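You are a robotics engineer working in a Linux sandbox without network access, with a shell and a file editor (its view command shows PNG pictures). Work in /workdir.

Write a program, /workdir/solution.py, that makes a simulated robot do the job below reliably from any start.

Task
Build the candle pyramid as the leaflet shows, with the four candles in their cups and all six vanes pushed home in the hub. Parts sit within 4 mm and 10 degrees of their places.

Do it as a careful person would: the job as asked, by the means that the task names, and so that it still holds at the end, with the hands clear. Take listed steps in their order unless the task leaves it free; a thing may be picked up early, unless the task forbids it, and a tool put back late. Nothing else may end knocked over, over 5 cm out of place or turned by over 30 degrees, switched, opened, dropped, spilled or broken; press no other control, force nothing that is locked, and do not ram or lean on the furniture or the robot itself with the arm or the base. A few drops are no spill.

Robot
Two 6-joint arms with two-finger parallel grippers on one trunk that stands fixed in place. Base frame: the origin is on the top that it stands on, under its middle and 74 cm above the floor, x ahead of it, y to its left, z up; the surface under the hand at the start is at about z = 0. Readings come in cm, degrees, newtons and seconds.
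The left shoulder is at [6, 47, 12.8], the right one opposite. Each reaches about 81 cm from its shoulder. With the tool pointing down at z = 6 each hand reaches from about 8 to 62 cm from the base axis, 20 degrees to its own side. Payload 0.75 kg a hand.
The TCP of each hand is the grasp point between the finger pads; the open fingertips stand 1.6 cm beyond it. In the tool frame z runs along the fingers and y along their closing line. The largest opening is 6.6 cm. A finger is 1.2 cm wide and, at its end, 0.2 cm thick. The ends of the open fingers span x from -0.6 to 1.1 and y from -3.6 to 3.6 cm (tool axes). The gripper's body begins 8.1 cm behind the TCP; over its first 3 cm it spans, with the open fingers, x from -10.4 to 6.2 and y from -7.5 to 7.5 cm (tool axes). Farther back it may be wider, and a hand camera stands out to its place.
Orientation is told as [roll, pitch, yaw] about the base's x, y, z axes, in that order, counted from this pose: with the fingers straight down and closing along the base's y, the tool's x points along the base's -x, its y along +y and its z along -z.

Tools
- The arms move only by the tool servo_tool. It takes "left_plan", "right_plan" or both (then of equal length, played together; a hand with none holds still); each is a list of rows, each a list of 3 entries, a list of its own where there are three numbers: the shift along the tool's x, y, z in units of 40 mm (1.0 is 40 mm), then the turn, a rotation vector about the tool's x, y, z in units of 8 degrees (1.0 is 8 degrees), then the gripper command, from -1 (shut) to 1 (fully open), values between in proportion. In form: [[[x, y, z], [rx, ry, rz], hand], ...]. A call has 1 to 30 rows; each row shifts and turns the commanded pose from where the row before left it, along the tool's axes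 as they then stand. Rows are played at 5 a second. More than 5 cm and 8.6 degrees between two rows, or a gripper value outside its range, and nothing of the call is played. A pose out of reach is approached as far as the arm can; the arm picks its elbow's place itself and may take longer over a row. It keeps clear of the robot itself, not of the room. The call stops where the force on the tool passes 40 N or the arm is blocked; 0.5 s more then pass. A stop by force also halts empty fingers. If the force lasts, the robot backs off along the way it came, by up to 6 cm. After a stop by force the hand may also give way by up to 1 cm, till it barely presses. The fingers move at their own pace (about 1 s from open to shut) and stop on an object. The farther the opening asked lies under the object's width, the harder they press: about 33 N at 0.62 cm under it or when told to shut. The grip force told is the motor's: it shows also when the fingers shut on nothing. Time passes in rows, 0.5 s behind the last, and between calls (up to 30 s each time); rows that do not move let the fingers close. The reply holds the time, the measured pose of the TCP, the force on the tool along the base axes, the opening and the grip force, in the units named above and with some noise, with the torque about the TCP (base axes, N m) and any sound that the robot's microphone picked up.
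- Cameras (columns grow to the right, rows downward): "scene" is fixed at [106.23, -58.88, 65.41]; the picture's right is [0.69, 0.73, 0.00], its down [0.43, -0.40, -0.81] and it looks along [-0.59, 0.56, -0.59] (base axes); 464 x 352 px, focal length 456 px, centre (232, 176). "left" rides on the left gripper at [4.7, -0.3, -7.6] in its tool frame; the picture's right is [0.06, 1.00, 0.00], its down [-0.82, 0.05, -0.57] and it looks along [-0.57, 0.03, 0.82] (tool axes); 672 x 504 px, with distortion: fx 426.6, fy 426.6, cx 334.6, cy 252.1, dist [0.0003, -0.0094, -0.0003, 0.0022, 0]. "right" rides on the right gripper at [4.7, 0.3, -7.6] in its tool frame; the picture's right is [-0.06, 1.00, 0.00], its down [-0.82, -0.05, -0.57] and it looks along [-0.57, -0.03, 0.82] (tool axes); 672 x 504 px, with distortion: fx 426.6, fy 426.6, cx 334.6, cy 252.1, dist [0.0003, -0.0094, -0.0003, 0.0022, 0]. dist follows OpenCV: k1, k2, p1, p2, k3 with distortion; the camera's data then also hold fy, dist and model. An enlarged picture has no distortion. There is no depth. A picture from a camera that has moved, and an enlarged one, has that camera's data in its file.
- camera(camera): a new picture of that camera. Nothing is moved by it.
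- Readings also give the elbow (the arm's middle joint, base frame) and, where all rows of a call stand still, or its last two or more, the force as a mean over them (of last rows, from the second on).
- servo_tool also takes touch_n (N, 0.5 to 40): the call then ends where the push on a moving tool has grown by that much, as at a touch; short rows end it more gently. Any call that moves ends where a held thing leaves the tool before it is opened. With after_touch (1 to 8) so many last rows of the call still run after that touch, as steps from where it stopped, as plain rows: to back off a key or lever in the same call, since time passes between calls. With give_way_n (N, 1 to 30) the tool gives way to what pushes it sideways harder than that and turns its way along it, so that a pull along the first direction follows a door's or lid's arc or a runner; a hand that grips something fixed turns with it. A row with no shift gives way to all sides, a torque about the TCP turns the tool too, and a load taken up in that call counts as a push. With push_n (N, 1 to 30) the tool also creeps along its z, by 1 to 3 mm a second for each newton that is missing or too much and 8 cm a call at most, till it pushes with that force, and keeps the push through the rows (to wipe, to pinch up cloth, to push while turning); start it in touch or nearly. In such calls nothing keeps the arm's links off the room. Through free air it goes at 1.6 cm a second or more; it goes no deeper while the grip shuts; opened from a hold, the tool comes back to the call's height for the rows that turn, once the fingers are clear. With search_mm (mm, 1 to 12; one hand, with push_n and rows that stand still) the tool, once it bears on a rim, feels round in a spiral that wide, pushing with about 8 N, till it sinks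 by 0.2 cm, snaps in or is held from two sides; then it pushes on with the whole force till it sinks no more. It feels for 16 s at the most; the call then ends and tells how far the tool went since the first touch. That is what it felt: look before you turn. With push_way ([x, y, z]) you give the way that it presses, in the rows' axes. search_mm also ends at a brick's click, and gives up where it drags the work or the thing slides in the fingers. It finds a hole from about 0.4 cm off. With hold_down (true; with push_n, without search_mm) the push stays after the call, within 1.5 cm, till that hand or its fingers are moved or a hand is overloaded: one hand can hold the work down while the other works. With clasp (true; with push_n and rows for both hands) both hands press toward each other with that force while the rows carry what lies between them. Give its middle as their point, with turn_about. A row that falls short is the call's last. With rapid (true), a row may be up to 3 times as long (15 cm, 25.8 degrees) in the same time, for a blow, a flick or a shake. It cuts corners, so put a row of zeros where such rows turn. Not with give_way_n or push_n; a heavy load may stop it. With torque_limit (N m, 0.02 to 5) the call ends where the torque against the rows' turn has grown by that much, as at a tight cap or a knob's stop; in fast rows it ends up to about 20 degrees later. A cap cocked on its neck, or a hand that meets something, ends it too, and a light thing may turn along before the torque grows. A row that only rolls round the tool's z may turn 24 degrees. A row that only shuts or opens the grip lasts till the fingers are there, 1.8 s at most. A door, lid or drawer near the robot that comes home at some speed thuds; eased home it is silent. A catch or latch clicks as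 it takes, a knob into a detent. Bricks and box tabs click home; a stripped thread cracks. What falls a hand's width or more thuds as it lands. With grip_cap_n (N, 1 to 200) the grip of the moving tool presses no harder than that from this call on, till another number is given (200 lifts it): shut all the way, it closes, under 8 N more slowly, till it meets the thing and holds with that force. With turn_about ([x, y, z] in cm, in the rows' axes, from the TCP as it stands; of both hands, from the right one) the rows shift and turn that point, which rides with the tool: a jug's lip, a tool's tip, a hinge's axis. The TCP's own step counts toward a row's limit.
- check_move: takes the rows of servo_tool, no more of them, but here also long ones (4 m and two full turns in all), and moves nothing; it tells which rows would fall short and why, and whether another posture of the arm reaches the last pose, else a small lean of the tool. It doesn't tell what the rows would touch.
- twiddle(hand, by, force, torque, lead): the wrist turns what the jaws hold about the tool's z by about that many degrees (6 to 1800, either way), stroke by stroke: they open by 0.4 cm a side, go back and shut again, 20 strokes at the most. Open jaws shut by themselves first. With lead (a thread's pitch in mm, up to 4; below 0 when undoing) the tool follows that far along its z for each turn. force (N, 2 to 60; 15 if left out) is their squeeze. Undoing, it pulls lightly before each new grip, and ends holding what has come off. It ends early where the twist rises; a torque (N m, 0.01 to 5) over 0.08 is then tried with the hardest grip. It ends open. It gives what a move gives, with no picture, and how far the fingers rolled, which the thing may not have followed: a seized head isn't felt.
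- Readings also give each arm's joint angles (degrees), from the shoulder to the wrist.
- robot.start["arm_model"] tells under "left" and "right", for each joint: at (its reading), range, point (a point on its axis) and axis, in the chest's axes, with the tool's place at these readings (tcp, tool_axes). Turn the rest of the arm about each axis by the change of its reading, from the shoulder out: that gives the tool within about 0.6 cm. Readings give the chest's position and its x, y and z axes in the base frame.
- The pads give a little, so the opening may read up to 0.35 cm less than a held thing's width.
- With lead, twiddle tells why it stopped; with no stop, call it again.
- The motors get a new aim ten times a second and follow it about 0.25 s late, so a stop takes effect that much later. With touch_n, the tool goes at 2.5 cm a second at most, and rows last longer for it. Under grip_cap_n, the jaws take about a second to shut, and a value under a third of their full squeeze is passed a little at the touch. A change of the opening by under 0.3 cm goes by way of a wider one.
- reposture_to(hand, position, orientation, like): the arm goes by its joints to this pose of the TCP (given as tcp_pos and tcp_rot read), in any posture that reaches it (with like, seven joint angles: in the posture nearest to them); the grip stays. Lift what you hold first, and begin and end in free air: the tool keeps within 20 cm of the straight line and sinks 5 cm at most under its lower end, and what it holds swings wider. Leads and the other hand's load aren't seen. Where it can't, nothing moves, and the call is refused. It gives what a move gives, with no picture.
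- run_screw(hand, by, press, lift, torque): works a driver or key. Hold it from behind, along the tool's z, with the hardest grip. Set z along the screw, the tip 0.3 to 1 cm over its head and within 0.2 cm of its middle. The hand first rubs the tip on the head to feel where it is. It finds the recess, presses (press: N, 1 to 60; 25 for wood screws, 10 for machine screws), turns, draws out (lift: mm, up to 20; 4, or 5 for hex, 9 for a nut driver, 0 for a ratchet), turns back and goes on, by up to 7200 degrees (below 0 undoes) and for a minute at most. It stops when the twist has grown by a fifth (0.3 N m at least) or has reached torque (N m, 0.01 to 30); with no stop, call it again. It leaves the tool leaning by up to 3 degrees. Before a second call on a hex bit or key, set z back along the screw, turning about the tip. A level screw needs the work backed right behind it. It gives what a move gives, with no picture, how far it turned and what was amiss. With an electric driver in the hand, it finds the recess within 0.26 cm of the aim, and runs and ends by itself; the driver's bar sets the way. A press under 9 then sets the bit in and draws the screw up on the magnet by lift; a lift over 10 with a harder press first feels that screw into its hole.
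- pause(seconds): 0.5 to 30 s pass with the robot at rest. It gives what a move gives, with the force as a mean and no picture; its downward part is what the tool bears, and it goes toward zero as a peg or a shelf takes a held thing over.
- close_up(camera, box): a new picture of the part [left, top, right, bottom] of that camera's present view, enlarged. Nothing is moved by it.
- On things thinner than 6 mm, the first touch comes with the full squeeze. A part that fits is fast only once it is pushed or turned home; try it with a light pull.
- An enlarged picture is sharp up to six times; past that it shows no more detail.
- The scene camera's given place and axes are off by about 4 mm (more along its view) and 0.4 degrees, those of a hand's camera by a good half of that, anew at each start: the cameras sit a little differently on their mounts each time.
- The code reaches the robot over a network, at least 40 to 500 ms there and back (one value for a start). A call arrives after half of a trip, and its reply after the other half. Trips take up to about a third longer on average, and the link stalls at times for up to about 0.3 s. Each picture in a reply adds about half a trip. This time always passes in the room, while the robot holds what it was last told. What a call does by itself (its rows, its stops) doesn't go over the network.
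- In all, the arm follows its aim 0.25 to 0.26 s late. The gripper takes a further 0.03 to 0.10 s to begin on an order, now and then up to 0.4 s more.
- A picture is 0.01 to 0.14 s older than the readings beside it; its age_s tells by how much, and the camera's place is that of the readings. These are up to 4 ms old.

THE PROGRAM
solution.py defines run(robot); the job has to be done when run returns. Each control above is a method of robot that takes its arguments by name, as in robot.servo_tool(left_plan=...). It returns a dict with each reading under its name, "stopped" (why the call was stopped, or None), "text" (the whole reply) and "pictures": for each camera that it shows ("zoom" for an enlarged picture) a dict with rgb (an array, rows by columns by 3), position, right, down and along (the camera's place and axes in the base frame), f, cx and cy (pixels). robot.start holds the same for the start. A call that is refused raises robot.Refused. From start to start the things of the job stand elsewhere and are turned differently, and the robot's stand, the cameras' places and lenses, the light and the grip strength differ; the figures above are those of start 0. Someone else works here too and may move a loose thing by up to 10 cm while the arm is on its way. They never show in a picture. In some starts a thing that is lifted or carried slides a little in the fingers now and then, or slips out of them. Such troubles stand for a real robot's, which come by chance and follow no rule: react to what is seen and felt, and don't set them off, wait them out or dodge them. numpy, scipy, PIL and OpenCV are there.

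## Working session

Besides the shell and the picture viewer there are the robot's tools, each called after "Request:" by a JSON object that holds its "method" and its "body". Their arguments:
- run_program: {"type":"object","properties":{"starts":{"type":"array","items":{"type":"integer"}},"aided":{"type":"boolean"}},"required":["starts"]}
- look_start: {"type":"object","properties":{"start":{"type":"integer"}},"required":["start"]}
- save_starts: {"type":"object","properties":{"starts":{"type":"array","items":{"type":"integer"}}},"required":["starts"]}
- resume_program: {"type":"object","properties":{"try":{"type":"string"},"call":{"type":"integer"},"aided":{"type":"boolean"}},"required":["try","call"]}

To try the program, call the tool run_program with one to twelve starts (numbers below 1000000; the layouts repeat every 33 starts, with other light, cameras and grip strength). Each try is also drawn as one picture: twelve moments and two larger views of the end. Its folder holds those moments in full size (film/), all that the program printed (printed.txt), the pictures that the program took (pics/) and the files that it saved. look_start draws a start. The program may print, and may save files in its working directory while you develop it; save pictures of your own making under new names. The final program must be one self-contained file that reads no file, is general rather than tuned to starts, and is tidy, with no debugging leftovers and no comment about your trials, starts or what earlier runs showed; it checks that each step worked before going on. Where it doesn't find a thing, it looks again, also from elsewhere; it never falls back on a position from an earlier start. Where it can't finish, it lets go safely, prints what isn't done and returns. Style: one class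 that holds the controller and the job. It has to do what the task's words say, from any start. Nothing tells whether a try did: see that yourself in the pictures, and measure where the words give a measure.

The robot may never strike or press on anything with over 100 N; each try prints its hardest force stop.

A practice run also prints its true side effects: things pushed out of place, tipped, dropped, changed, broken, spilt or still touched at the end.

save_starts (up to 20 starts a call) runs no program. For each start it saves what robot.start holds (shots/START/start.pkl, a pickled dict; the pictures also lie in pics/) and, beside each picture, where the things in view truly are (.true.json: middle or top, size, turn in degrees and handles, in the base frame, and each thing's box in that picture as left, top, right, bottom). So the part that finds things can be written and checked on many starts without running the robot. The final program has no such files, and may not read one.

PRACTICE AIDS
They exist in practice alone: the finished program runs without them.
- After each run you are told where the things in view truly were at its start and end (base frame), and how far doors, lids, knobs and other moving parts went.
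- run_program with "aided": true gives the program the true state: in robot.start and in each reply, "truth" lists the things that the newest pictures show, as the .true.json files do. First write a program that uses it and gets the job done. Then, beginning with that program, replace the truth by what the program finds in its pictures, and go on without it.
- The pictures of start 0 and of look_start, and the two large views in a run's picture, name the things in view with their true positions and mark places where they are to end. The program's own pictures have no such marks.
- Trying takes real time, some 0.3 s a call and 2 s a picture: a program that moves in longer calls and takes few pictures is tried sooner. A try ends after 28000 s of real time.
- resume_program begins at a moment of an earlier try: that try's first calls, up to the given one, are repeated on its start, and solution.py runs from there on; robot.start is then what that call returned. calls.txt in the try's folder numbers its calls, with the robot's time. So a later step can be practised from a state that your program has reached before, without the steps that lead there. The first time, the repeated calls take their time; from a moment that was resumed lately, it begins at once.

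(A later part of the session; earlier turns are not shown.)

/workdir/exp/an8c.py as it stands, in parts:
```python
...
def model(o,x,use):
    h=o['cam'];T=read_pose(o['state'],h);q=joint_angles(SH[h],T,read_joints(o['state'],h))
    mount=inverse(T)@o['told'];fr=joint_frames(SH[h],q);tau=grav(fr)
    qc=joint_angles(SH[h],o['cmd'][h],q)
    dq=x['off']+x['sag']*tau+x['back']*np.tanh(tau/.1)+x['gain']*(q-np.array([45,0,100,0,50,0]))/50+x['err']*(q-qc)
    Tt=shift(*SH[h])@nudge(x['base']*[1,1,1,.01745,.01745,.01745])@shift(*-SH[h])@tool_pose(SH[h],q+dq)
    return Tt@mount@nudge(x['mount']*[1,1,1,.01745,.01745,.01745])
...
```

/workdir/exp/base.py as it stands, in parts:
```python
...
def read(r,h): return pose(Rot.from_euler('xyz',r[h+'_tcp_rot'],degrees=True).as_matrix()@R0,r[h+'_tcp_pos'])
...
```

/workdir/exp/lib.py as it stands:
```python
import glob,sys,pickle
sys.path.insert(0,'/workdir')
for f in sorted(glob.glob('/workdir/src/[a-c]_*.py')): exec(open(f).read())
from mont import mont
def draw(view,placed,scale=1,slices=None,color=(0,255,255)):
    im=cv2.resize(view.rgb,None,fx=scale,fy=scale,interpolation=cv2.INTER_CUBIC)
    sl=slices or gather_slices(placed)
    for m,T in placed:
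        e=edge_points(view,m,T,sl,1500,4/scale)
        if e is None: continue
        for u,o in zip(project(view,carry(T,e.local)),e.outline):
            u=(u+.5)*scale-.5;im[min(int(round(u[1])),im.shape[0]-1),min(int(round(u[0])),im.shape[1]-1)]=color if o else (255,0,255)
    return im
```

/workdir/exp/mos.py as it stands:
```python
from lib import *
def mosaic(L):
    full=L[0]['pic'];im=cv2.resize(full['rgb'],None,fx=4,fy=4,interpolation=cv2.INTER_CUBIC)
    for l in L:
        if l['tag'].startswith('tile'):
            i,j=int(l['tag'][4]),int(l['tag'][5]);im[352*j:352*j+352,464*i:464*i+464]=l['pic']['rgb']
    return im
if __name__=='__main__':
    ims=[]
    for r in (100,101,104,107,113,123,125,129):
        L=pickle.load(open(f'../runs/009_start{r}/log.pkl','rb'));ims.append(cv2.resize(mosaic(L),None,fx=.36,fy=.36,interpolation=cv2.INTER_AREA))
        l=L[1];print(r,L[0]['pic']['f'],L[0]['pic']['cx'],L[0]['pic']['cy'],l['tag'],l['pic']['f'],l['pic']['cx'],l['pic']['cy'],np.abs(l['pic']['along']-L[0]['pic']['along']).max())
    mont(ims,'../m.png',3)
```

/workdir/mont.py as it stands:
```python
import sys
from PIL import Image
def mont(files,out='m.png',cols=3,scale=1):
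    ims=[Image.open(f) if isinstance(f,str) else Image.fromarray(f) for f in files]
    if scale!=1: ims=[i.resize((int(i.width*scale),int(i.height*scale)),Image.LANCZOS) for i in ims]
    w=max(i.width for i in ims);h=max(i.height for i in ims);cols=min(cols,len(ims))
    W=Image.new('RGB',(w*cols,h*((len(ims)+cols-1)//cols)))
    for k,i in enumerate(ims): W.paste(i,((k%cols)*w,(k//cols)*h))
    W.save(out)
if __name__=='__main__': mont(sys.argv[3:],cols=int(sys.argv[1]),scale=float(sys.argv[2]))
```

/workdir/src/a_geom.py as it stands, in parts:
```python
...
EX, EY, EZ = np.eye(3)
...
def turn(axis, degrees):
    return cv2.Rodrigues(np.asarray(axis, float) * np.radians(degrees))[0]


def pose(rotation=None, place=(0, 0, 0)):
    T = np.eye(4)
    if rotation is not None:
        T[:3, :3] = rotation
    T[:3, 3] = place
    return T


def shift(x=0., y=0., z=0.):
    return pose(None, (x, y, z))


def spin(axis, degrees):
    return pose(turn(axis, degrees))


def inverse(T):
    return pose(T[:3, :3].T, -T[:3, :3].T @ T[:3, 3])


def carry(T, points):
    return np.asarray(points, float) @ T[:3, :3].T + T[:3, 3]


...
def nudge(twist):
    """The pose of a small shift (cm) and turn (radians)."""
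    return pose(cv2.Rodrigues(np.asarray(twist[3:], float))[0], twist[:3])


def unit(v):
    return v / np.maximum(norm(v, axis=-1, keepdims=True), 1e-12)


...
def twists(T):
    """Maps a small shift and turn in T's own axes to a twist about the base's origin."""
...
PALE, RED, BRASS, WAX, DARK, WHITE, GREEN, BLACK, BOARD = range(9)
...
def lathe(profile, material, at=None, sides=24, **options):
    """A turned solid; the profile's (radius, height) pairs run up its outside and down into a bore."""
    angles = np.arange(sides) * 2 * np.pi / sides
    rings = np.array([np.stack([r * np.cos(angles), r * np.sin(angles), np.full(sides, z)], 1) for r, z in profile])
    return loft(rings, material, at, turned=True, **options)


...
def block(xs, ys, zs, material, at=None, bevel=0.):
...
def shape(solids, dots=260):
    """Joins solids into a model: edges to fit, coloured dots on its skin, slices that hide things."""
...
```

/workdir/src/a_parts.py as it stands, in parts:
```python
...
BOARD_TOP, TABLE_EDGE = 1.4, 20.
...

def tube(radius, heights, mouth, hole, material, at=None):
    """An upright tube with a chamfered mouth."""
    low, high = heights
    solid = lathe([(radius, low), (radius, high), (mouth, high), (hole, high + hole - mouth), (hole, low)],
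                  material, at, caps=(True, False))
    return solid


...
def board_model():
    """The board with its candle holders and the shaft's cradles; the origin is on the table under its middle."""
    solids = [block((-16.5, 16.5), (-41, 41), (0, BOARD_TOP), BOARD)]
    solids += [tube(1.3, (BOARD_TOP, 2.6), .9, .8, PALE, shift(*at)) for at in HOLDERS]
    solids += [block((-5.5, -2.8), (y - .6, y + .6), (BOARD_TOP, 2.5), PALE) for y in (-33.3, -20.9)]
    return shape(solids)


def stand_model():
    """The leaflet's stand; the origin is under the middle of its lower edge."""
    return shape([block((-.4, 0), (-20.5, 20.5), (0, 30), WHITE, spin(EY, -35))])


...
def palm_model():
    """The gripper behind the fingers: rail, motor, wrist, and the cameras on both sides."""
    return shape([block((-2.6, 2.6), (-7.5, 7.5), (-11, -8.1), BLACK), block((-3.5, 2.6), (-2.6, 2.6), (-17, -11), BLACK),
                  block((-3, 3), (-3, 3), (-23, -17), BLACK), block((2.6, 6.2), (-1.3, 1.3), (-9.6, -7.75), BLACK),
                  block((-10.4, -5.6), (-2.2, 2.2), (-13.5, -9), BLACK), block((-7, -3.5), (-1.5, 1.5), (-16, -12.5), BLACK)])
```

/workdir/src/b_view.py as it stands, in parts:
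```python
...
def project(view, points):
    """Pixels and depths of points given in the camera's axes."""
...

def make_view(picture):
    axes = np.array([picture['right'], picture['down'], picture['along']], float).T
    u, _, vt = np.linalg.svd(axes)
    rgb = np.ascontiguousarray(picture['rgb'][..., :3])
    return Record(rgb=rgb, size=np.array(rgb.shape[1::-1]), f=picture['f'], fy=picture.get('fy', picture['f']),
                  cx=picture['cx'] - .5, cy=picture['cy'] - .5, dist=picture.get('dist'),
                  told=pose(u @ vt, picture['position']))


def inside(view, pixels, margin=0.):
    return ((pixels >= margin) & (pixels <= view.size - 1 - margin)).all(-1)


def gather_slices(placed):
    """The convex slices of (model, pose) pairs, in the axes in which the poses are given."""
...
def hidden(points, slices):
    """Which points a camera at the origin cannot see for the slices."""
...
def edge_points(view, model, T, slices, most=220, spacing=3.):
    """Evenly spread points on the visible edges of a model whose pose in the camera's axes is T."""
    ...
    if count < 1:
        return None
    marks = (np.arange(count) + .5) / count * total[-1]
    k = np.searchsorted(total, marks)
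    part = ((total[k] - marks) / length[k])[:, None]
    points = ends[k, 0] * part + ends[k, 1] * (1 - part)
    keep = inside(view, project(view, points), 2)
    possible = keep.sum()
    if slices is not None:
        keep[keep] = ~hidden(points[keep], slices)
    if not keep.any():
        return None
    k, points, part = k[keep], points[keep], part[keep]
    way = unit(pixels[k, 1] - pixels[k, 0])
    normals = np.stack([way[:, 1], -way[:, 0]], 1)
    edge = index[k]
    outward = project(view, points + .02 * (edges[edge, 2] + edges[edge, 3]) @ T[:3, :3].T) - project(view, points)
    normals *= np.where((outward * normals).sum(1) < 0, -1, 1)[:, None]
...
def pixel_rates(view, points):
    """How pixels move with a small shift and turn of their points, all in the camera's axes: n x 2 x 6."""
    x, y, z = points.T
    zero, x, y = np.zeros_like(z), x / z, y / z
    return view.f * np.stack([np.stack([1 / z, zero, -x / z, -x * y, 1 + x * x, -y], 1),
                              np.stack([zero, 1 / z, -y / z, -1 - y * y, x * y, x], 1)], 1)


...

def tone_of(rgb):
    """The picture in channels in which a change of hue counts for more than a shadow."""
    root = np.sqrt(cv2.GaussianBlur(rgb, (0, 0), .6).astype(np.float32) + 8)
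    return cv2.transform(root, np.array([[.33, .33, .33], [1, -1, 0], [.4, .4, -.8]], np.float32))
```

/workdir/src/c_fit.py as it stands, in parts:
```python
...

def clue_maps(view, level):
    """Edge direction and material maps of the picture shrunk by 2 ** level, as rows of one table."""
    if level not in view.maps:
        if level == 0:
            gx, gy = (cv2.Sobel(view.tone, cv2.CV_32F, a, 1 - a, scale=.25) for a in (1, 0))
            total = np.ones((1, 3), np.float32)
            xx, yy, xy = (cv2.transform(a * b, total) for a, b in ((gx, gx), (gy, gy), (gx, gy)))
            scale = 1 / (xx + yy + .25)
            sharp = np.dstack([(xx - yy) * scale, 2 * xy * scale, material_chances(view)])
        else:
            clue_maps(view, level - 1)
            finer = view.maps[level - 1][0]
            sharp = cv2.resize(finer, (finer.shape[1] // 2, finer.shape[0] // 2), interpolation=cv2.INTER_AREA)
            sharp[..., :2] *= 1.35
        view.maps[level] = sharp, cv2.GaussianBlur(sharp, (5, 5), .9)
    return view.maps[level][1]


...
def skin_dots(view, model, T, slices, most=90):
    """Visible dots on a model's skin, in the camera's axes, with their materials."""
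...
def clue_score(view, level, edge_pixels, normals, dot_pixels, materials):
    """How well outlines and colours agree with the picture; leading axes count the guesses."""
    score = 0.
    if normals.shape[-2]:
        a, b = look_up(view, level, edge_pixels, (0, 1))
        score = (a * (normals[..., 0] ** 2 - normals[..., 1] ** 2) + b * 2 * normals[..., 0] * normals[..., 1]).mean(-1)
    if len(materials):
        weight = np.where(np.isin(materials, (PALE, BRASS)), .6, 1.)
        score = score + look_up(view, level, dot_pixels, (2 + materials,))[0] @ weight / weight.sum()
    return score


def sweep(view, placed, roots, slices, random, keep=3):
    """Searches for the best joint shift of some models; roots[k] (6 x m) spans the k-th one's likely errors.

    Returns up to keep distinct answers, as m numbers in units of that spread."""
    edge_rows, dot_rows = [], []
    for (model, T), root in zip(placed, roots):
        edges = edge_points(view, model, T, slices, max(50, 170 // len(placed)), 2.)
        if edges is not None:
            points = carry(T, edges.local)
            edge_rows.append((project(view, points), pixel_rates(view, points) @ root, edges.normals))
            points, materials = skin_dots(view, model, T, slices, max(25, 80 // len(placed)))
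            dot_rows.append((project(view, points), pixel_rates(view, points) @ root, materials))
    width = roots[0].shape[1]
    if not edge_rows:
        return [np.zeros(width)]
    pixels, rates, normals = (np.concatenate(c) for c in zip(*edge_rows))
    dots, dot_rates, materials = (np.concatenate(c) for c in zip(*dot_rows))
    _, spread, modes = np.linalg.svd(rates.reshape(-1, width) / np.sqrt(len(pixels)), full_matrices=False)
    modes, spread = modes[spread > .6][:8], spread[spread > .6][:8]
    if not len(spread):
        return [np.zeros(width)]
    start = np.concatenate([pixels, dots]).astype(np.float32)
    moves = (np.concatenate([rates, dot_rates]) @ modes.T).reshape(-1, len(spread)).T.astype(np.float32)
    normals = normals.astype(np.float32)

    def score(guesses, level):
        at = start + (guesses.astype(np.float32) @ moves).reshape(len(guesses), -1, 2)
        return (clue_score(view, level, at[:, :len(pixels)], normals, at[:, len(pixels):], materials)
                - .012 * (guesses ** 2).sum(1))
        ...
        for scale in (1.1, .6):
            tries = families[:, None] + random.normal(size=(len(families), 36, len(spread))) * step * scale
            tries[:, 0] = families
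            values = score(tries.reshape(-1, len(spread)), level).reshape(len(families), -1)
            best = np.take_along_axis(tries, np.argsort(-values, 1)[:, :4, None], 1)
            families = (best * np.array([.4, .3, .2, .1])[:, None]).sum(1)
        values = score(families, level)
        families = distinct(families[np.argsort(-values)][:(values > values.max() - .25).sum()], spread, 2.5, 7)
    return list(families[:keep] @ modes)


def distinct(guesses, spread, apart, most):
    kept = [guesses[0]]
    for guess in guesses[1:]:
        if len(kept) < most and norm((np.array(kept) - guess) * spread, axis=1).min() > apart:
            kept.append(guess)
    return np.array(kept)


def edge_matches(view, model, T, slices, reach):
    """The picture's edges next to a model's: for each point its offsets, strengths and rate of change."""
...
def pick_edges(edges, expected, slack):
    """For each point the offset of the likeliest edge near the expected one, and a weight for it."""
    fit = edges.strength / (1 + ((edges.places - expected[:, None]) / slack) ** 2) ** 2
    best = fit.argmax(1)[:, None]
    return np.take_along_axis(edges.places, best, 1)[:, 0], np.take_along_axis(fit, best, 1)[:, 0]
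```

View /workdir/m.png

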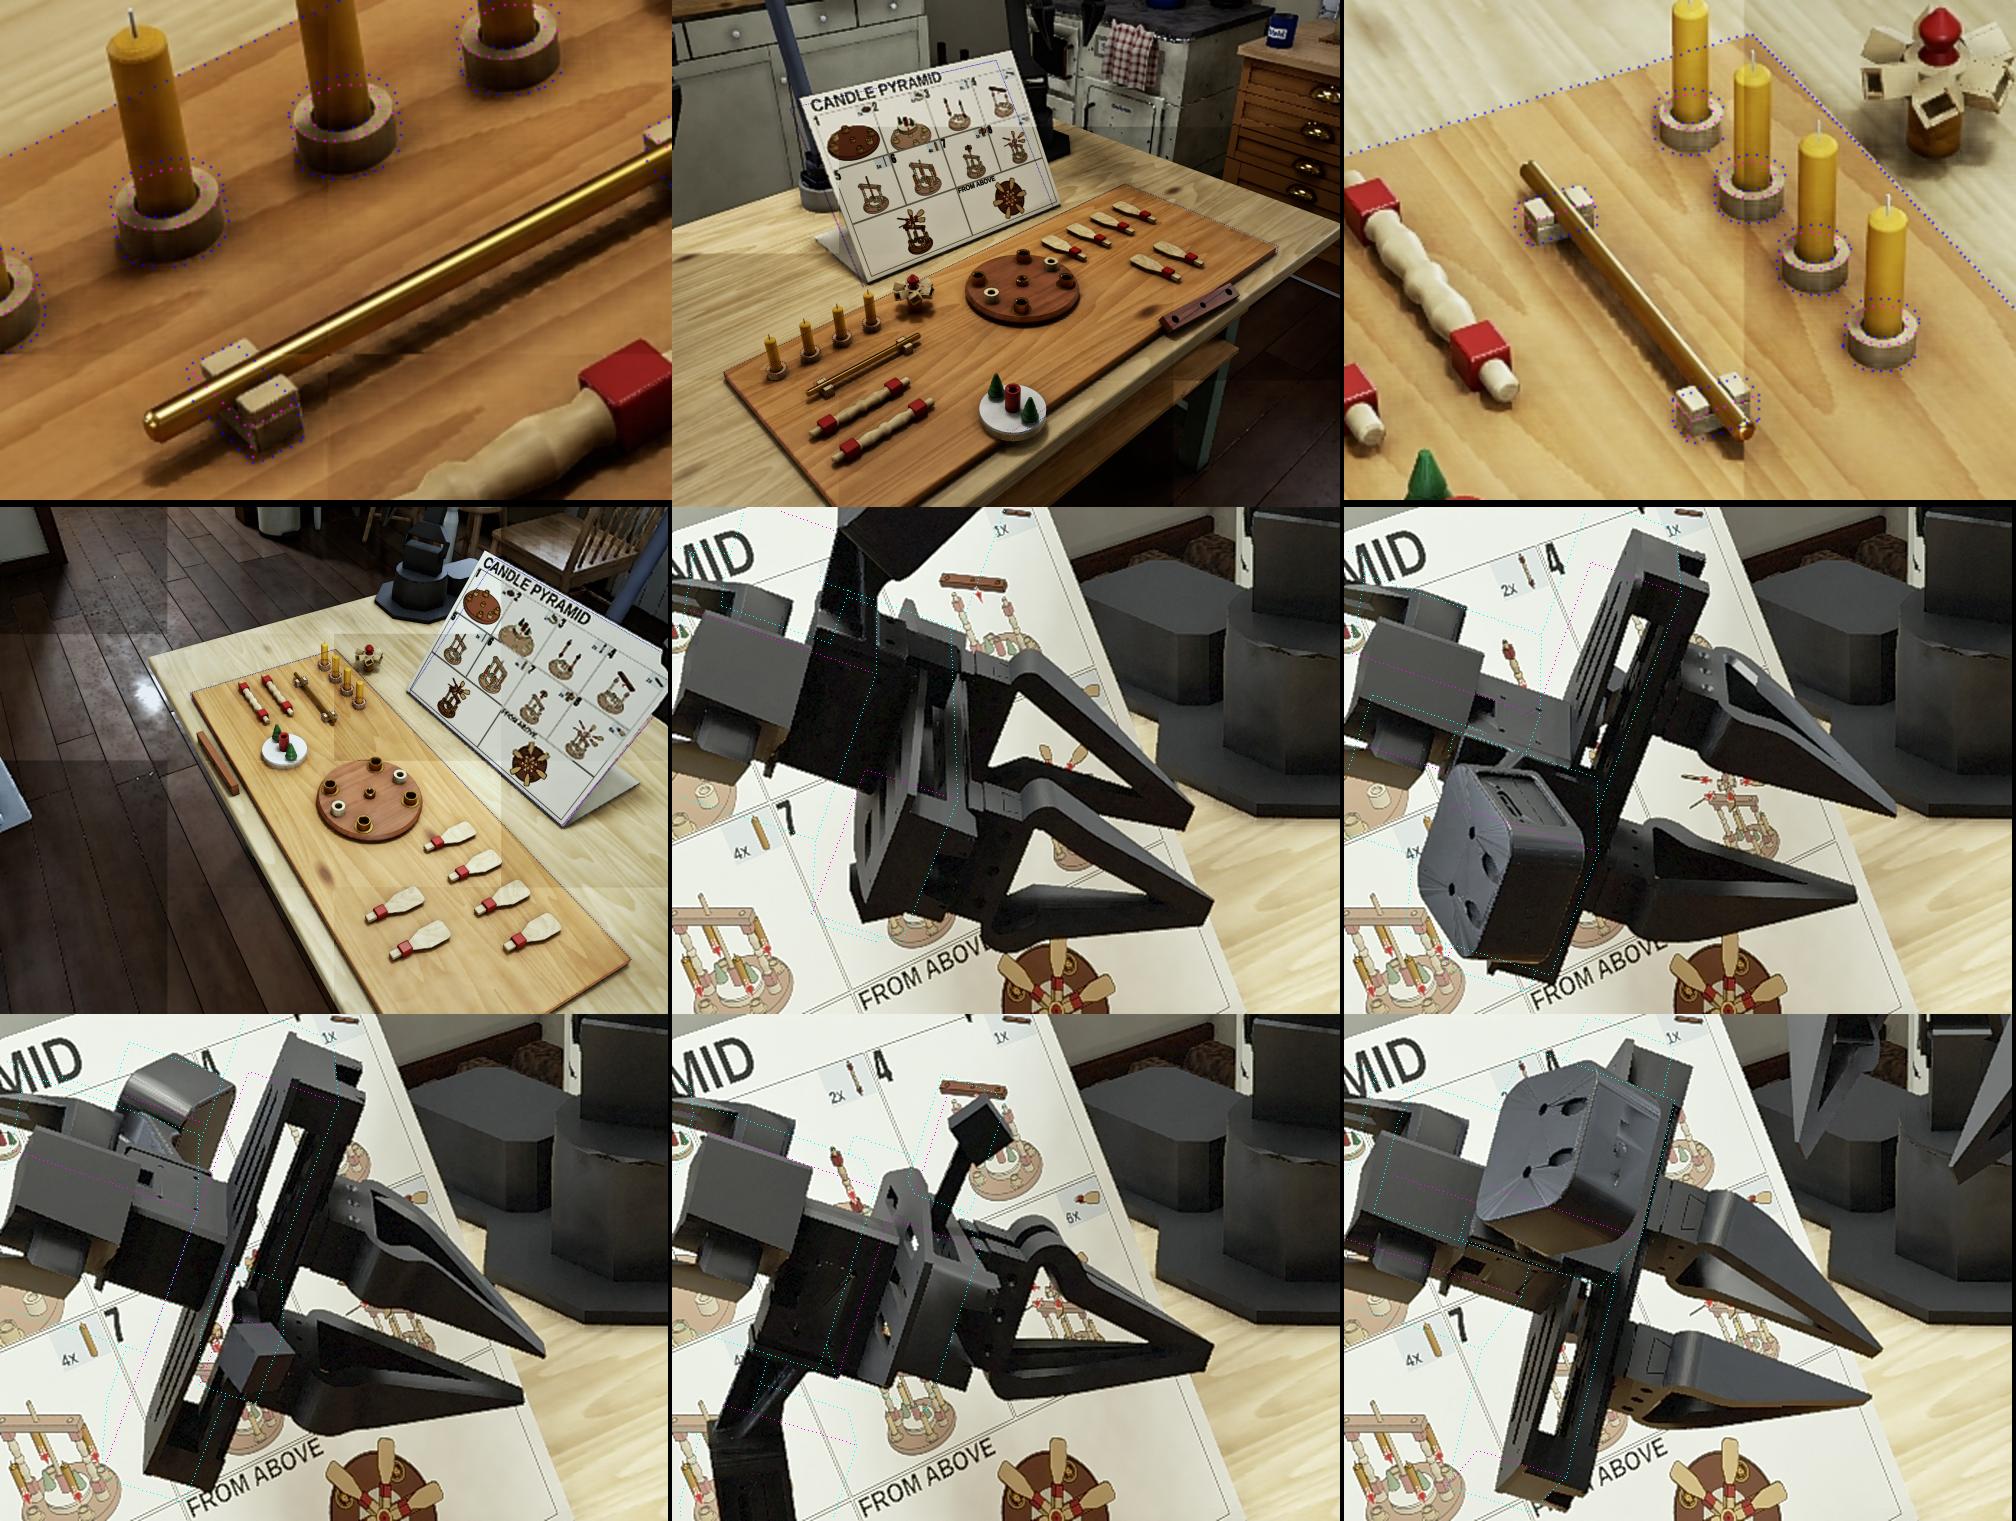

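```bash
cd /workdir; python3 - <<'E'
s=open('src/a_parts.py').read()
s=s.replace("tube(1.3, (BOARD_TOP, 2.6), .9, .8,","tube(1.17, (BOARD_TOP, 2.35), .82, .78,")
s=s.replace("block((-5.5, -2.8), (y - .6, y + .6), (BOARD_TOP, 2.5), PALE)","block((-5.45, -2.85), (y - .5, y + .5), (BOARD_TOP, 2.6), PALE)")
s=s.replace("(-20.5, 20.5), (0, 30), WHITE, spin(EY, -35)","(-20.5, 20.5), (0, 31.5), WHITE, spin(EY, -35)")
a=s.index("    return shape([block((-2.6, 2.6), (-7.5")
s=s[:a]+'''    return shape([block(*box, BLACK) for box in PALM])
'''
s=s.replace("def tube(","""PALM = [((-2.7, 3.2), (-7.5, 7.5), (-9.8, -6.9)), ((-3.3, 1.9), (-2.2, 2.2), (-14.5, -9.8)),
        ((-2.8, 2.8), (-3, 3), (-23, -14.5)), ((3.2, 6.3), (-1.2, 1.2), (-9.2, -7.1)),
        ((-10.6, -5.6), (-2.2, 2.2), (-12.3, -7.7)), ((-7, -3.3), (-1.5, 1.5), (-14.5, -11.5))]


def tube(""").replace("]\n\n\nPALM","]\nPALM")
s=s.replace("""    solid = lathe([(radius, low), (radius, high), (mouth, high), (hole, high + hole - mouth), (hole, low)],
                  material, at, caps=(True, False))
    return solid""","""    return lathe([(radius, low), (radius, high), (mouth, high), (hole, high + hole - mouth), (hole, low)],
                 material, at, caps=(True, False))""")
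open('src/a_parts.py','w').write(s)
E
cd exp; cat > col.py <<'E'
from lib import *
import matplotlib
E
python3 col.py 2>&1 | tail -1
cat > col.py <<'E'
from lib import *
from mos import mosaic
np.set_printoptions(precision=2,suppress=True,linewidth=200)
KIND={'pyramid foot':'foot','tree turntable':'turntable','turned post':'post','pyramid yoke':'yoke','brass shaft':'shaft','small beeswax candle':'candle','vane hub':'hub','pyramid vane':'vane'}
M={k:globals()[k+'_model']() for k in list(KIND.values())+['board','stand']}
def true_pose(t,by=0):
    k=KIND[t['name']];c=np.array(t['centre'],float);y=t['yaw']
    if k in('foot','turntable','yoke','candle','hub'): return pose(turn(EZ,y),c-[0,0,t['size'][2]/2])
    if k in('post','shaft'): return shift(*c)@spin(EZ,by)@spin(EX,-90)@shift(0,0,-t['size'][2]/2)
    return shift(*c)@spin(EZ,y+90)@shift(-3.2)
if __name__=='__main__':
  cal=pickle.load(open('scenecal.pkl','rb'));S=[]
  for r,(U,B) in cal.items():
    L=pickle.load(open(f'../runs/009_start{r}/log.pkl','rb'));tr=L[0]['truth'];by=[t for t in tr if 'candle' in t['name']][0]['yaw']-90
    pl=[(M[KIND[t['name']]],U@true_pose(t,by)) for t in tr if t['tilt']==0 or KIND[t['name']] in('post','shaft','vane')]+[(M['board'],U@B@shift(4.15,27.1))]
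    sl=gather_slices(pl)
    for l in L:
        if l['tag'].startswith('tile'):
            v=make_view(l['pic']);im=cv2.GaussianBlur(v.rgb,(0,0),.7)
            for m,T in pl:
                p,mat=skin_dots(v,m,T,sl,500);u=project(v,p).round().astype(int)
                for c,k in zip(im[u[:,1],u[:,0]],mat): S.append((r,k,*c))
  S=np.array(S,float);lg=np.log(S[:,2:]+6);F=np.c_[lg[:,0]-lg[:,1],lg[:,1]-lg[:,2],lg.mean(1)]
  nm='PALE RED BRASS WAX DARK WHITE GREEN BLACK BOARD'.split()
  for k in (8,0,1,2,3,4,5,6):
    print(nm[k],' '.join(str(np.median(F[(S[:,0]==r)&(S[:,1]==k)],0)) for r in cal if ((S[:,0]==r)&(S[:,1]==k)).any()))
  cols=[(200,200,200),(255,0,0),(0,200,200),(255,255,0),(160,60,200),(255,255,255),(0,255,0),0,(255,140,0)]
  im=np.zeros((500,1400,3),np.uint8)
  for i in np.random.permutation(len(S)):
    a,b,c=F[i];k=int(S[i,1])
    cv2.circle(im,(int(200+a*220),int(420-b*200)),1,cols[k],-1);cv2.circle(im,(int(900+a*220),int(490-(c-2.3)*150)),1,cols[k],-1)
  mont([im],'../m.png',1)
E
python3 col.py
```

```text
ModuleNotFoundError: No module named 'matplotlib'
BOARD [0.13 0.38 5.14] [0.26 0.49 5.04] [0.35 0.58 4.7 ] [0.25 0.5  4.97] [0.2  0.47 5.16] [0.24 0.5  4.92] [0.24 0.51 4.98] [0.29 0.51 5.  ]
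PALE [0.02 0.14 5.34] [0.1  0.22 5.31] [0.13 0.35 5.05] [0.08 0.29 5.27] [0.06 0.19 5.41] [0.08 0.28 5.16] [0.07 0.22 5.27] [0.13 0.32 5.22]
RED [0.99 0.2  4.35] [0.9  0.2  4.22] [1.39 0.17 3.34] [1.06 0.22 4.1 ] [0.96 0.16 4.36] [1.24 0.22 3.96] [0.9  0.21 4.13] [1.33 0.22 3.96]
BRASS [0.4  1.08 3.93] [0.49 1.2  3.75] [0.52 1.09 3.63] [0.45 1.25 3.84] [0.48 1.19 3.89] [0.46 1.11 3.77] [0.43 1.1  3.81] [0.52 1.05 3.71]
WAX [0.31 1.31 4.41] [0.41 1.4  4.3 ] [0.56 1.55 3.52] [0.51 1.59 3.75] [0.39 1.39 4.42] [0.54 1.57 3.6 ] [0.37 1.39 4.33] [0.56 1.5  3.76]
DARK [0.31 0.3  4.89] [0.46 0.37 4.64] [0.54 0.5  4.29] [0.44 0.36 4.59] [0.47 0.4  4.67] [0.42 0.33 4.49] [0.45 0.41 4.55] [0.5  0.41 4.64]
WHITE [-0.04  0.    5.45] [0.03 0.05 5.4 ] [0.01 0.04 5.22] [-0.01  0.04  5.41] [0.   0.04 5.4 ] [-0.    0.05  5.32] [0.04 0.06 5.39]
GREEN [-0.61  0.65  4.2 ] [-0.54  0.66  3.91] [-0.56  0.68  3.13] [-0.5   0.77  3.53] [-0.56  0.64  4.03] [-0.46  0.68  3.37] [-0.46  0.73  3.47]
```

View /workdir/m.png

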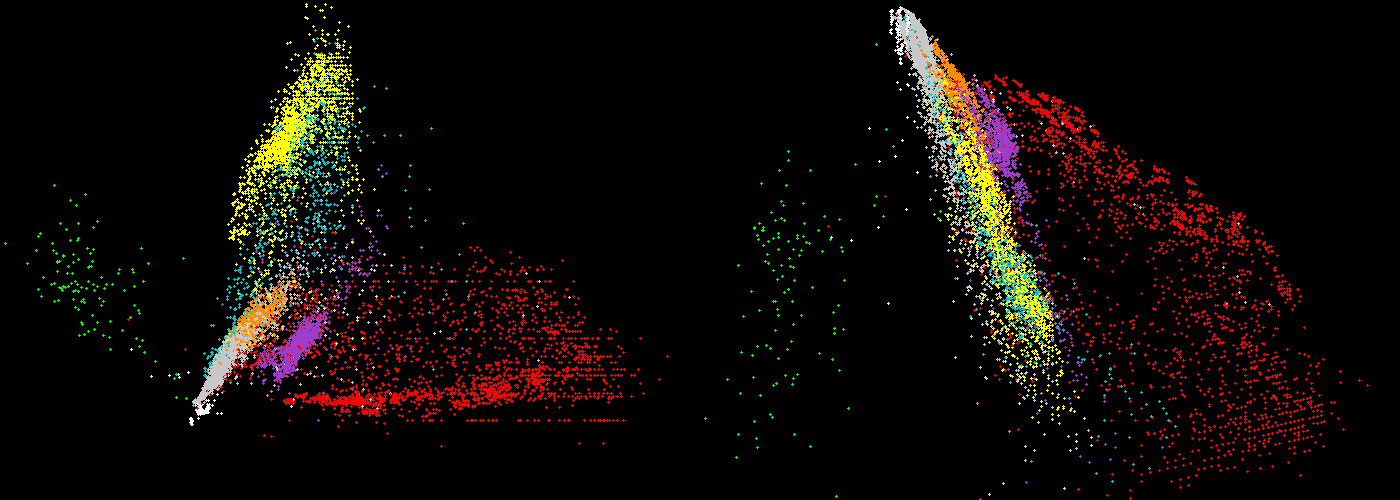

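```bash
cd /workdir
python3 - <<'E'
s=open('src/b_view.py').read()
a=s.index('def tone_of')
s=s[:a]+'''def tone_of(rgb):
    """The picture in channels in which a change of hue counts for more than a shadow."""
    root = np.sqrt(cv2.GaussianBlur(rgb, (0, 0), .6).astype(np.float32) + 8)
    return cv2.transform(root, np.array([[.33, .33, .33], [1, -1, 0], [.4, .4, -.8]], np.float32))


def tints(rgb):
    """How much redder than green, and how much greener than blue, as logarithms."""
    logs = np.log(rgb.astype(np.float32) + 6)
    return logs[..., 0] - logs[..., 1], logs[..., 1] - logs[..., 2]


# For each material the soft limits of its hue, its saturation (the board's is 0.55) and its brightness.
ANY = -999, -998, 998, 999
COLOURS = {PALE: ((-25, 0, 32, 42), (.03, .1, .4, .62), (30, 70, 998, 999)),
           RED: ((54, 68, 105, 125), (.25, .5, 998, 999), (12, 30, 998, 999)),
           BRASS: ((-10, 5, 30, 42), (.62, .9, 998, 999), ANY),
           WAX: ((-8, 3, 26, 34), (.75, 1.05, 998, 999), (30, 60, 998, 999)),
           DARK: ((33, 41, 58, 68), (.18, .32, 1, 1.3), (20, 45, 998, 999)),
           WHITE: (ANY, (-2, -1, .13, .26), (80, 140, 998, 999)),
           GREEN: ((-110, -80, -22, -8), (.2, .45, 998, 999), (10, 25, 998, 999)),
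           BLACK: (ANY, ANY, (-2, -1, 55, 95)),
           BOARD: ((12, 21, 32, 40), (.33, .48, .8, 1.05), (30, 70, 998, 999))}
COLOUR_TABLES = [np.array([np.interp(steps, COLOURS[m][k], (0, 1, 1, 0)) for m in sorted(COLOURS)], np.float32).T
                 for k, steps in enumerate((np.arange(-180, 181), np.arange(361) / 100, np.arange(256)))]
TELLING = np.array([.35, 1, .5, 1, 1, .7, 1, 1, 1])


def material_chances(view, materials=slice(None)):
    rgb = cv2.GaussianBlur(view.rgb, (0, 0), .7)
    red, yellow = tints(rgb)
    red = red - view.cast
    steps = np.degrees(np.arctan2(red, yellow)) + 180, np.minimum(np.hypot(red, yellow) * 100, 360), rgb.max(2)
    hue, saturation, brightness = (t[:, materials][s.astype(np.int32)] for t, s in zip(COLOUR_TABLES, steps))
    return hue * saturation * brightness


def window(view, pixels, margin, scale=1.):
    """The part of a view round these pixels, made ready for fitting; None if next to nothing is left."""
    low = np.clip(pixels.min(0) - margin, 0, view.size).astype(int)
    high = np.clip(pixels.max(0) + margin, 0, view.size).astype(int)
    size = ((high - low) * scale).astype(int)
    if size.min() < 20:
        return None
    rgb = cv2.resize(view.rgb[low[1]:high[1], low[0]:high[0]], tuple(size), interpolation=cv2.INTER_AREA)
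    kx, ky = size / (high - low)
    return Record(rgb=rgb, size=size, f=view.f * kx, fy=view.fy * ky, cx=(view.cx + .5 - low[0]) * kx - .5,
                  cy=(view.cy + .5 - low[1]) * ky - .5, dist=view.dist, cast=view.cast, tone=tone_of(rgb), maps={})
'''
a=s.index('def make_view');b=s.index('def inside')
s=s[:a]+'''def picture_pose(picture):
    u, _, vt = np.linalg.svd(np.array([picture['right'], picture['down'], picture['along']], float).T)
    return pose(u @ vt, picture['position'])


def make_view(picture, cast=0.):
    rgb = np.ascontiguousarray(picture['rgb'][..., :3])
    return Record(rgb=rgb, size=np.array(rgb.shape[1::-1]), f=picture['f'], fy=picture.get('fy', picture['f']),
                  cx=picture['cx'] - .5, cy=picture['cy'] - .5, dist=picture.get('dist'), cast=cast)


'''+s[b:]
open('src/b_view.py','w').write(s)
E
cd exp; cat > col2.py <<'E'
from lib import *
import os
PAL=np.array([(200,200,200),(255,0,0),(0,200,200),(255,255,0),(160,60,200),(255,255,255),(0,255,0),(0,0,90),(200,110,0)],np.float32)
res=[]
for i in range(40):
    d=pickle.load(open(f'../shots/{i}/start.pkl','rb'));p=d['pictures']['scene'] if 'pictures' in d else d['scene'];v=make_view(p);U=inverse(picture_pose(p))
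    g=carry(U,[(x,y,1.4) for x in np.arange(42,64,2) for y in np.arange(-30,35,2)]);u=project(v,g);u=u[inside(v,u)].astype(int)
    a,b=tints(v.rgb[u[:,1],u[:,0]]);v.cast=np.median(a-.5*b);res.append((i,v.cast,np.median(b),v))
print(' '.join(f'{i}:{c:.2f}/{b:.2f}' for i,c,b,v in res))
pick=[min(res,key=lambda r:r[1]),max(res,key=lambda r:r[1]),min(res,key=lambda r:r[2]),max(res,key=lambda r:r[2])]
ims=[r[3].rgb for r in pick]
for r in pick:
    c=material_chances(r[3]);ims.append((PAL[c.argmax(2)]*c.max(2)[...,None]).astype(np.uint8))
L=pickle.load(open('../runs/009_start107/log.pkl','rb'));vs=[make_view(l['pic']) for l in L if l['tag'] in('side','foot')]
ims+=[cv2.resize(v.rgb,(464,348)) for v in vs]
for v in vs:
    c=material_chances(v);ims.append(cv2.resize((PAL[c.argmax(2)]*c.max(2)[...,None]).astype(np.uint8),(464,348)))
mont(ims,'../m.png',4)
E
python3 col2.py
```

```text
0:-0.04/0.53 1:0.02/0.50 2:-0.00/0.53 3:0.02/0.55 4:0.02/0.45 5:0.03/0.48 6:0.04/0.50 7:-0.03/0.47 8:-0.20/0.25 9:0.01/0.48 10:0.03/0.42 11:0.05/0.55 12:-0.00/0.48 13:-0.01/0.55 14:0.02/0.52 15:-0.00/0.46 16:0.02/0.55 17:0.04/0.53 18:0.03/0.49 19:0.01/0.47 20:-0.01/0.55 21:0.04/0.50 22:0.00/0.50 23:-0.01/0.44 24:0.01/0.46 25:-0.00/0.50 26:-0.02/0.49 27:-0.01/0.50 28:-0.02/0.50 29:0.06/0.50 30:0.05/0.47 31:0.03/0.51 32:0.03/0.49 33:-0.03/0.44 34:-0.00/0.47 35:-0.02/0.56 36:0.02/0.49 37:0.05/0.52 38:-0.01/0.56 39:0.02/0.51
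```

View /workdir/m.png

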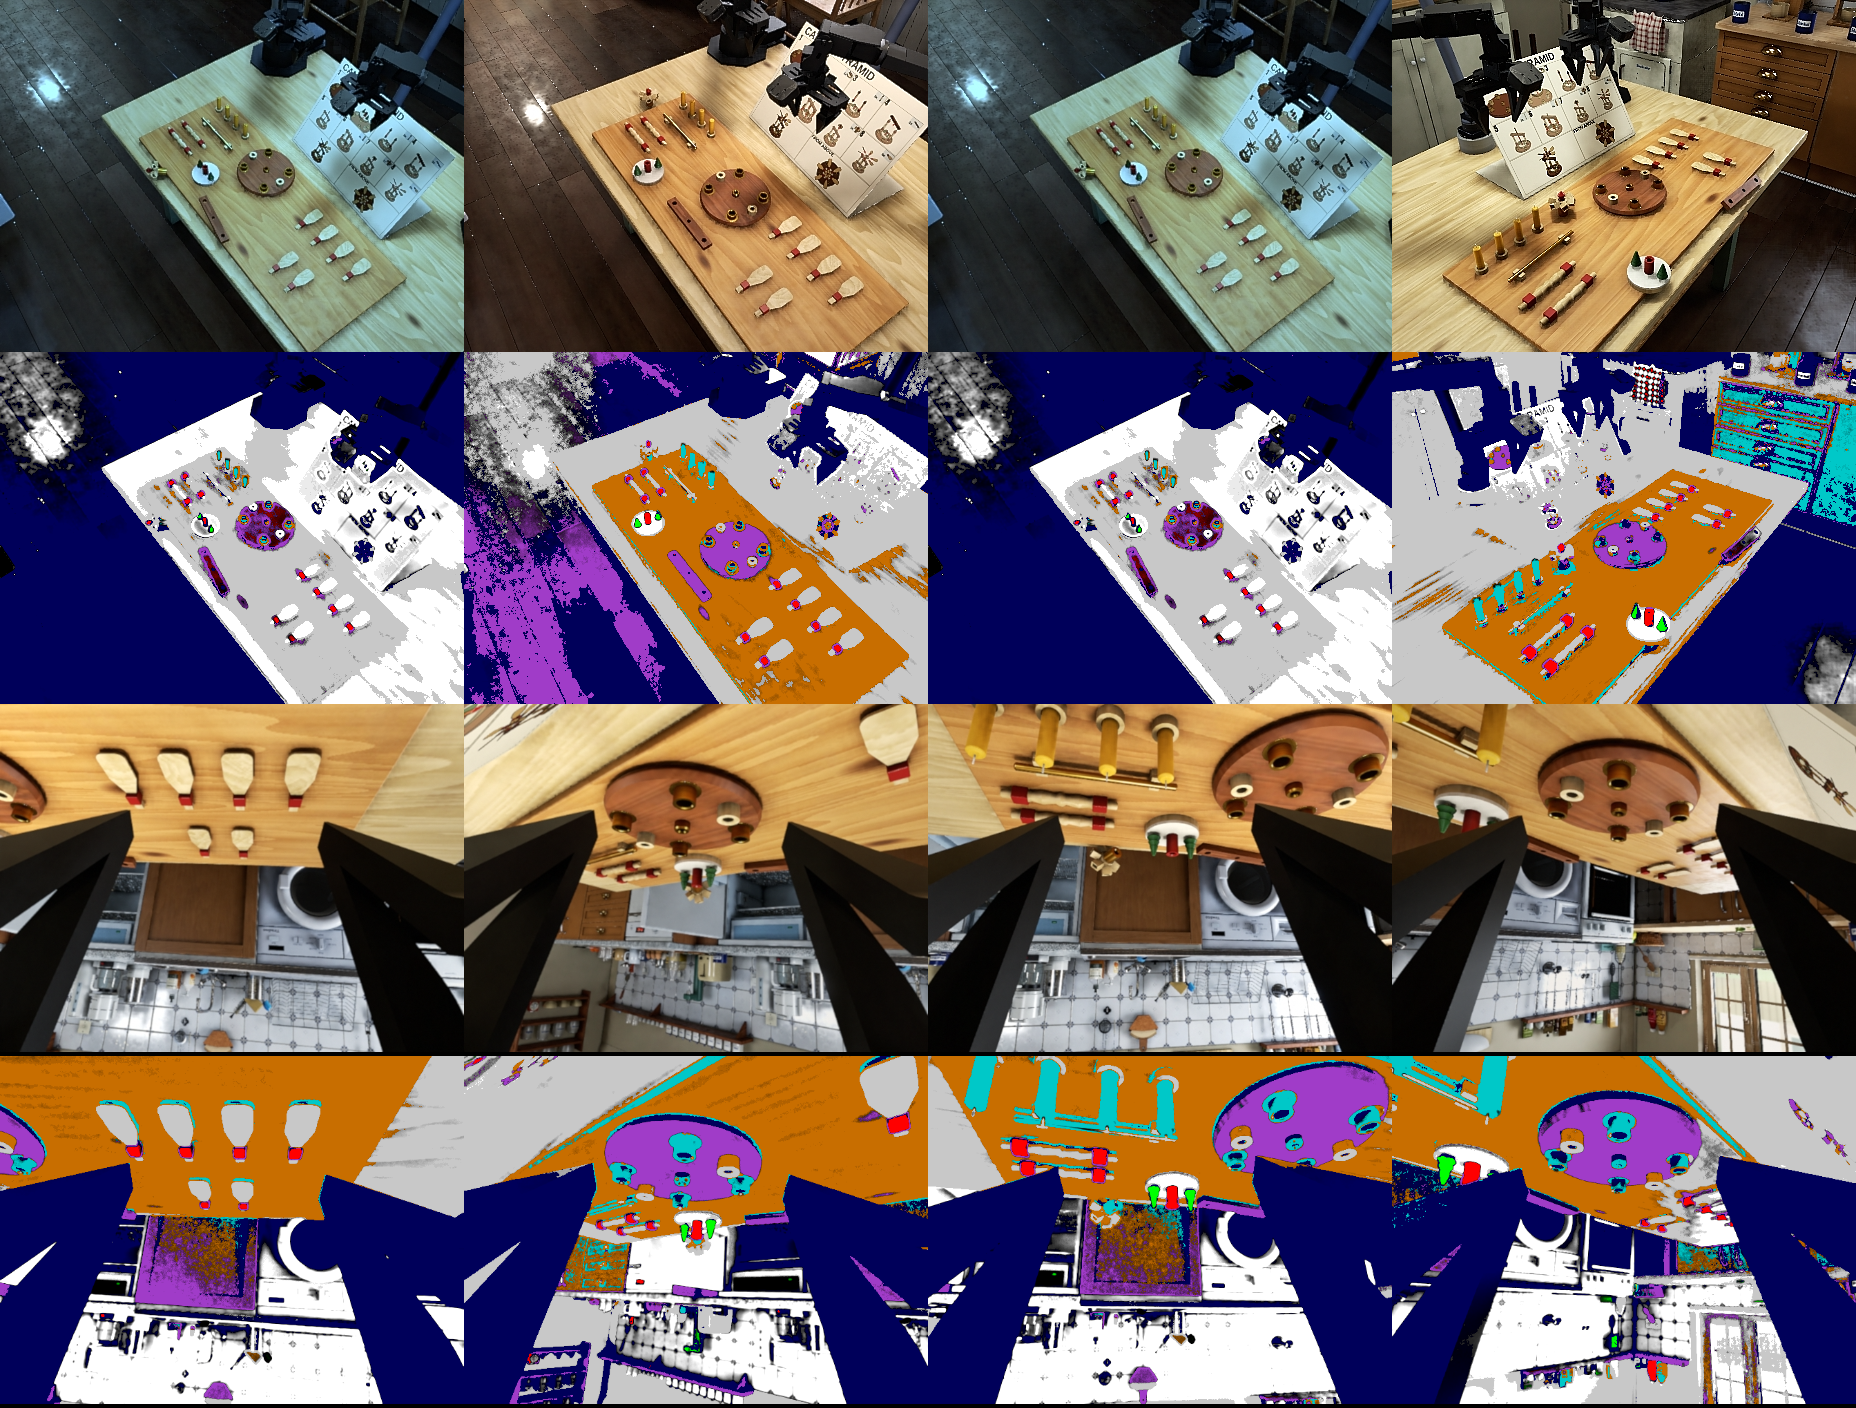

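```bash
cd /workdir; python3 - <<'E'
s=open('src/b_view.py').read()
s=s.replace("    red = red - view.cast\n","    red, yellow = red - view.cast[0], yellow - view.cast[1]\n")
s=s.replace("def make_view(picture, cast=0.):","def make_view(picture, cast=(0., 0.)):")
s=s.replace("def inside(","""def sight_lines(view, pixels):
    return unit(np.c_[(pixels - (view.cx, view.cy)) / (view.f, view.fy), np.ones(len(pixels))])


def inside(""")
open('src/b_view.py','w').write(s)
s=open('src/c_fit.py').read()
s=s.replace("""        weight = np.where(np.isin(materials, (PALE, BRASS)), .6, 1.)
""","""        weight = TELLING[materials]
""")
a=s.index('def sweep(');b=s.index('    _, spread, modes')
s=s[:a]+'''def clues(view, model, T, slices, edge_count, dot_count):
    """Edge points with their normals and skin dots with their materials, in the camera's axes."""
    edges = edge_points(view, model, T, slices, edge_count, 2.)
    return edges and (carry(T, edges.local), edges.normals, *skin_dots(view, model, T, slices, dot_count))


def sweep(view, model, T, root, slices, random):
    """Searches widely for a model near T; root's columns span its likely errors, as twists in its own axes.

    Returns a few distinct answers, in units of these columns."""
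    seen, width = clues(view, model, T, slices, 170, 80), root.shape[1]
    if seen is None:
        return []
    points, normals, dots, materials = seen
    pixels, rates = project(view, points), pixel_rates(view, points) @ twists(T) @ root
    dots, dot_rates = project(view, dots), pixel_rates(view, dots) @ twists(T) @ root
'''+s[b:]
s=s.replace("""    if not len(spread):
        return [np.zeros(width)]""","""    if not len(spread) or spread[0] < 1.5:
        return []""")
s=s.replace("families[:keep] @ modes","families[:3] @ modes")
s+='''

def refine(view, model, T, root, start, slices):
    """Draws a model onto the nearest edges, from start (in units of root's columns) on, and rates the outcome."""
    z = start.copy()
    for reach, slack in ((5, 2.5), (3, 1.3), (2, .8)):
        U = T @ nudge(root @ z)
        edges = edge_matches(view, model, U, slices, reach)
        if edges is None:
            return None
        rates, step = edges.rates @ twists(U) @ root, np.zeros_like(z)
        for _ in range(3):
            offsets, support = pick_edges(edges, rates @ step, slack)
            weighted = rates.T * support * min(edges.step / 8, 1) * 9 / (1 + slack)
            step = np.linalg.solve(weighted @ rates + np.eye(len(z)), weighted @ offsets - z)
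        z += step
    U = T @ nudge(root @ z)
    dots, materials = skin_dots(view, model, U, slices)
    colour = clue_score(view, 0, np.zeros((0, 2)), np.zeros((0, 2)), project(view, dots), materials)
    found = pick_edges(edges, rates @ step, 2.)[1]
    outline = float(np.minimum(found / .3, 1).mean())
    return Record(z=z, pose=U, certainty=weighted @ rates, outline=outline, colour=float(colour), share=edges.share,
                  length=len(found) * edges.step * U[2, 3] / view.f, score=.65 * outline + .35 * float(colour))


def fit(view, model, T, root, slices, random):
    """The best fit of a model that is expected at T in the camera's axes; None where it cannot be seen."""
    corners = carry(T, model.corners[::max(1, len(model.corners) // 60)])
    corners = corners[corners[:, 2] > 1]
    if not len(corners):
        return None
    spread = np.sqrt(((pixel_rates(view, corners) @ twists(T) @ root) ** 2).sum((1, 2)).mean())
    scale = min(1., FINEST * np.median(corners[:, 2]) / view.f)
    part = window(view, project(view, corners), 3 * spread + 16 / scale, scale)
    if part is None:
        return None
    starts = sweep(part, model, T, root, slices(T), random)
    if len(starts) < 2:
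        starts.append(np.zeros(root.shape[1]))
    fits = [refine(part, model, T, root, z, slices(T @ nudge(root @ z))) for z in starts]
    return max(filter(None, fits), key=lambda f: f.score - .004 * f.z @ f.z, default=None)


def colour_spots(view, material, size):
    """The middles of patches of a material that are about size pixels wide, the clearest first."""
    chance = cv2.GaussianBlur(material_chances(view, [material])[..., 0], (0, 0), max(size / 3.2, .8))
    reach = 2 * int(max(size * .6, 2)) + 1
    rows, columns = np.nonzero((chance == cv2.dilate(chance, np.ones((reach, reach), np.uint8))) & (chance > .28))
    order = np.argsort(-chance[rows, columns])
    spots = np.c_[columns, rows][order].astype(float)
    return distinct(spots[:400], 1, size, 60) if len(spots) else spots


def likeliest(view, model, poses, slices, count):
    """The few of many rough poses (camera's axes) that agree best with the picture, each moved onto it."""
    corners = np.concatenate([carry(T, model.corners[::max(1, len(model.corners) // 20)]) for T in poses])
    scale = min(1., 11 * np.median(corners[:, 2]) / view.f)
    part = window(view, project(view, corners), 20 / scale, scale)
    if part is None:
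        return []
    jitter = np.array([(x, y) for x in (-5, -2.5, 0, 2.5, 5) for y in (-5, -2.5, 0, 2.5, 5)])[:, None]
    rated = []
    for T in poses:
        seen = clues(part, model, T, slices(T), 70, 50)
        if seen and len(seen[0]) > 12:
            points, normals, dots, materials = seen
            scores = clue_score(part, 1, project(part, points) + jitter, normals, project(part, dots) + jitter, materials)
            rated.append((scores.max() * min(1, len(points) / 30), shift(*jitter[scores.argmax(), 0] * T[2, 3] / part.f) @ T))
    return sorted(rated, key=lambda pair: -pair[0])[:count]
'''
s=s.replace("def clue_maps(","FINEST = 26.  # pixels for each cm; sharper pictures are shrunk to this\n\n\ndef clue_maps(")
s=s.replace("""    if slices is not None:
        keep[keep] = ~hidden(points[keep], slices)""","""    keep[keep] = ~hidden(points[keep], slices)""")
open('src/c_fit.py','w').write(s)
E
grep -n "slices is not None" src/*.py
```

```text
src/b_view.py:83:    if slices is not None:
```

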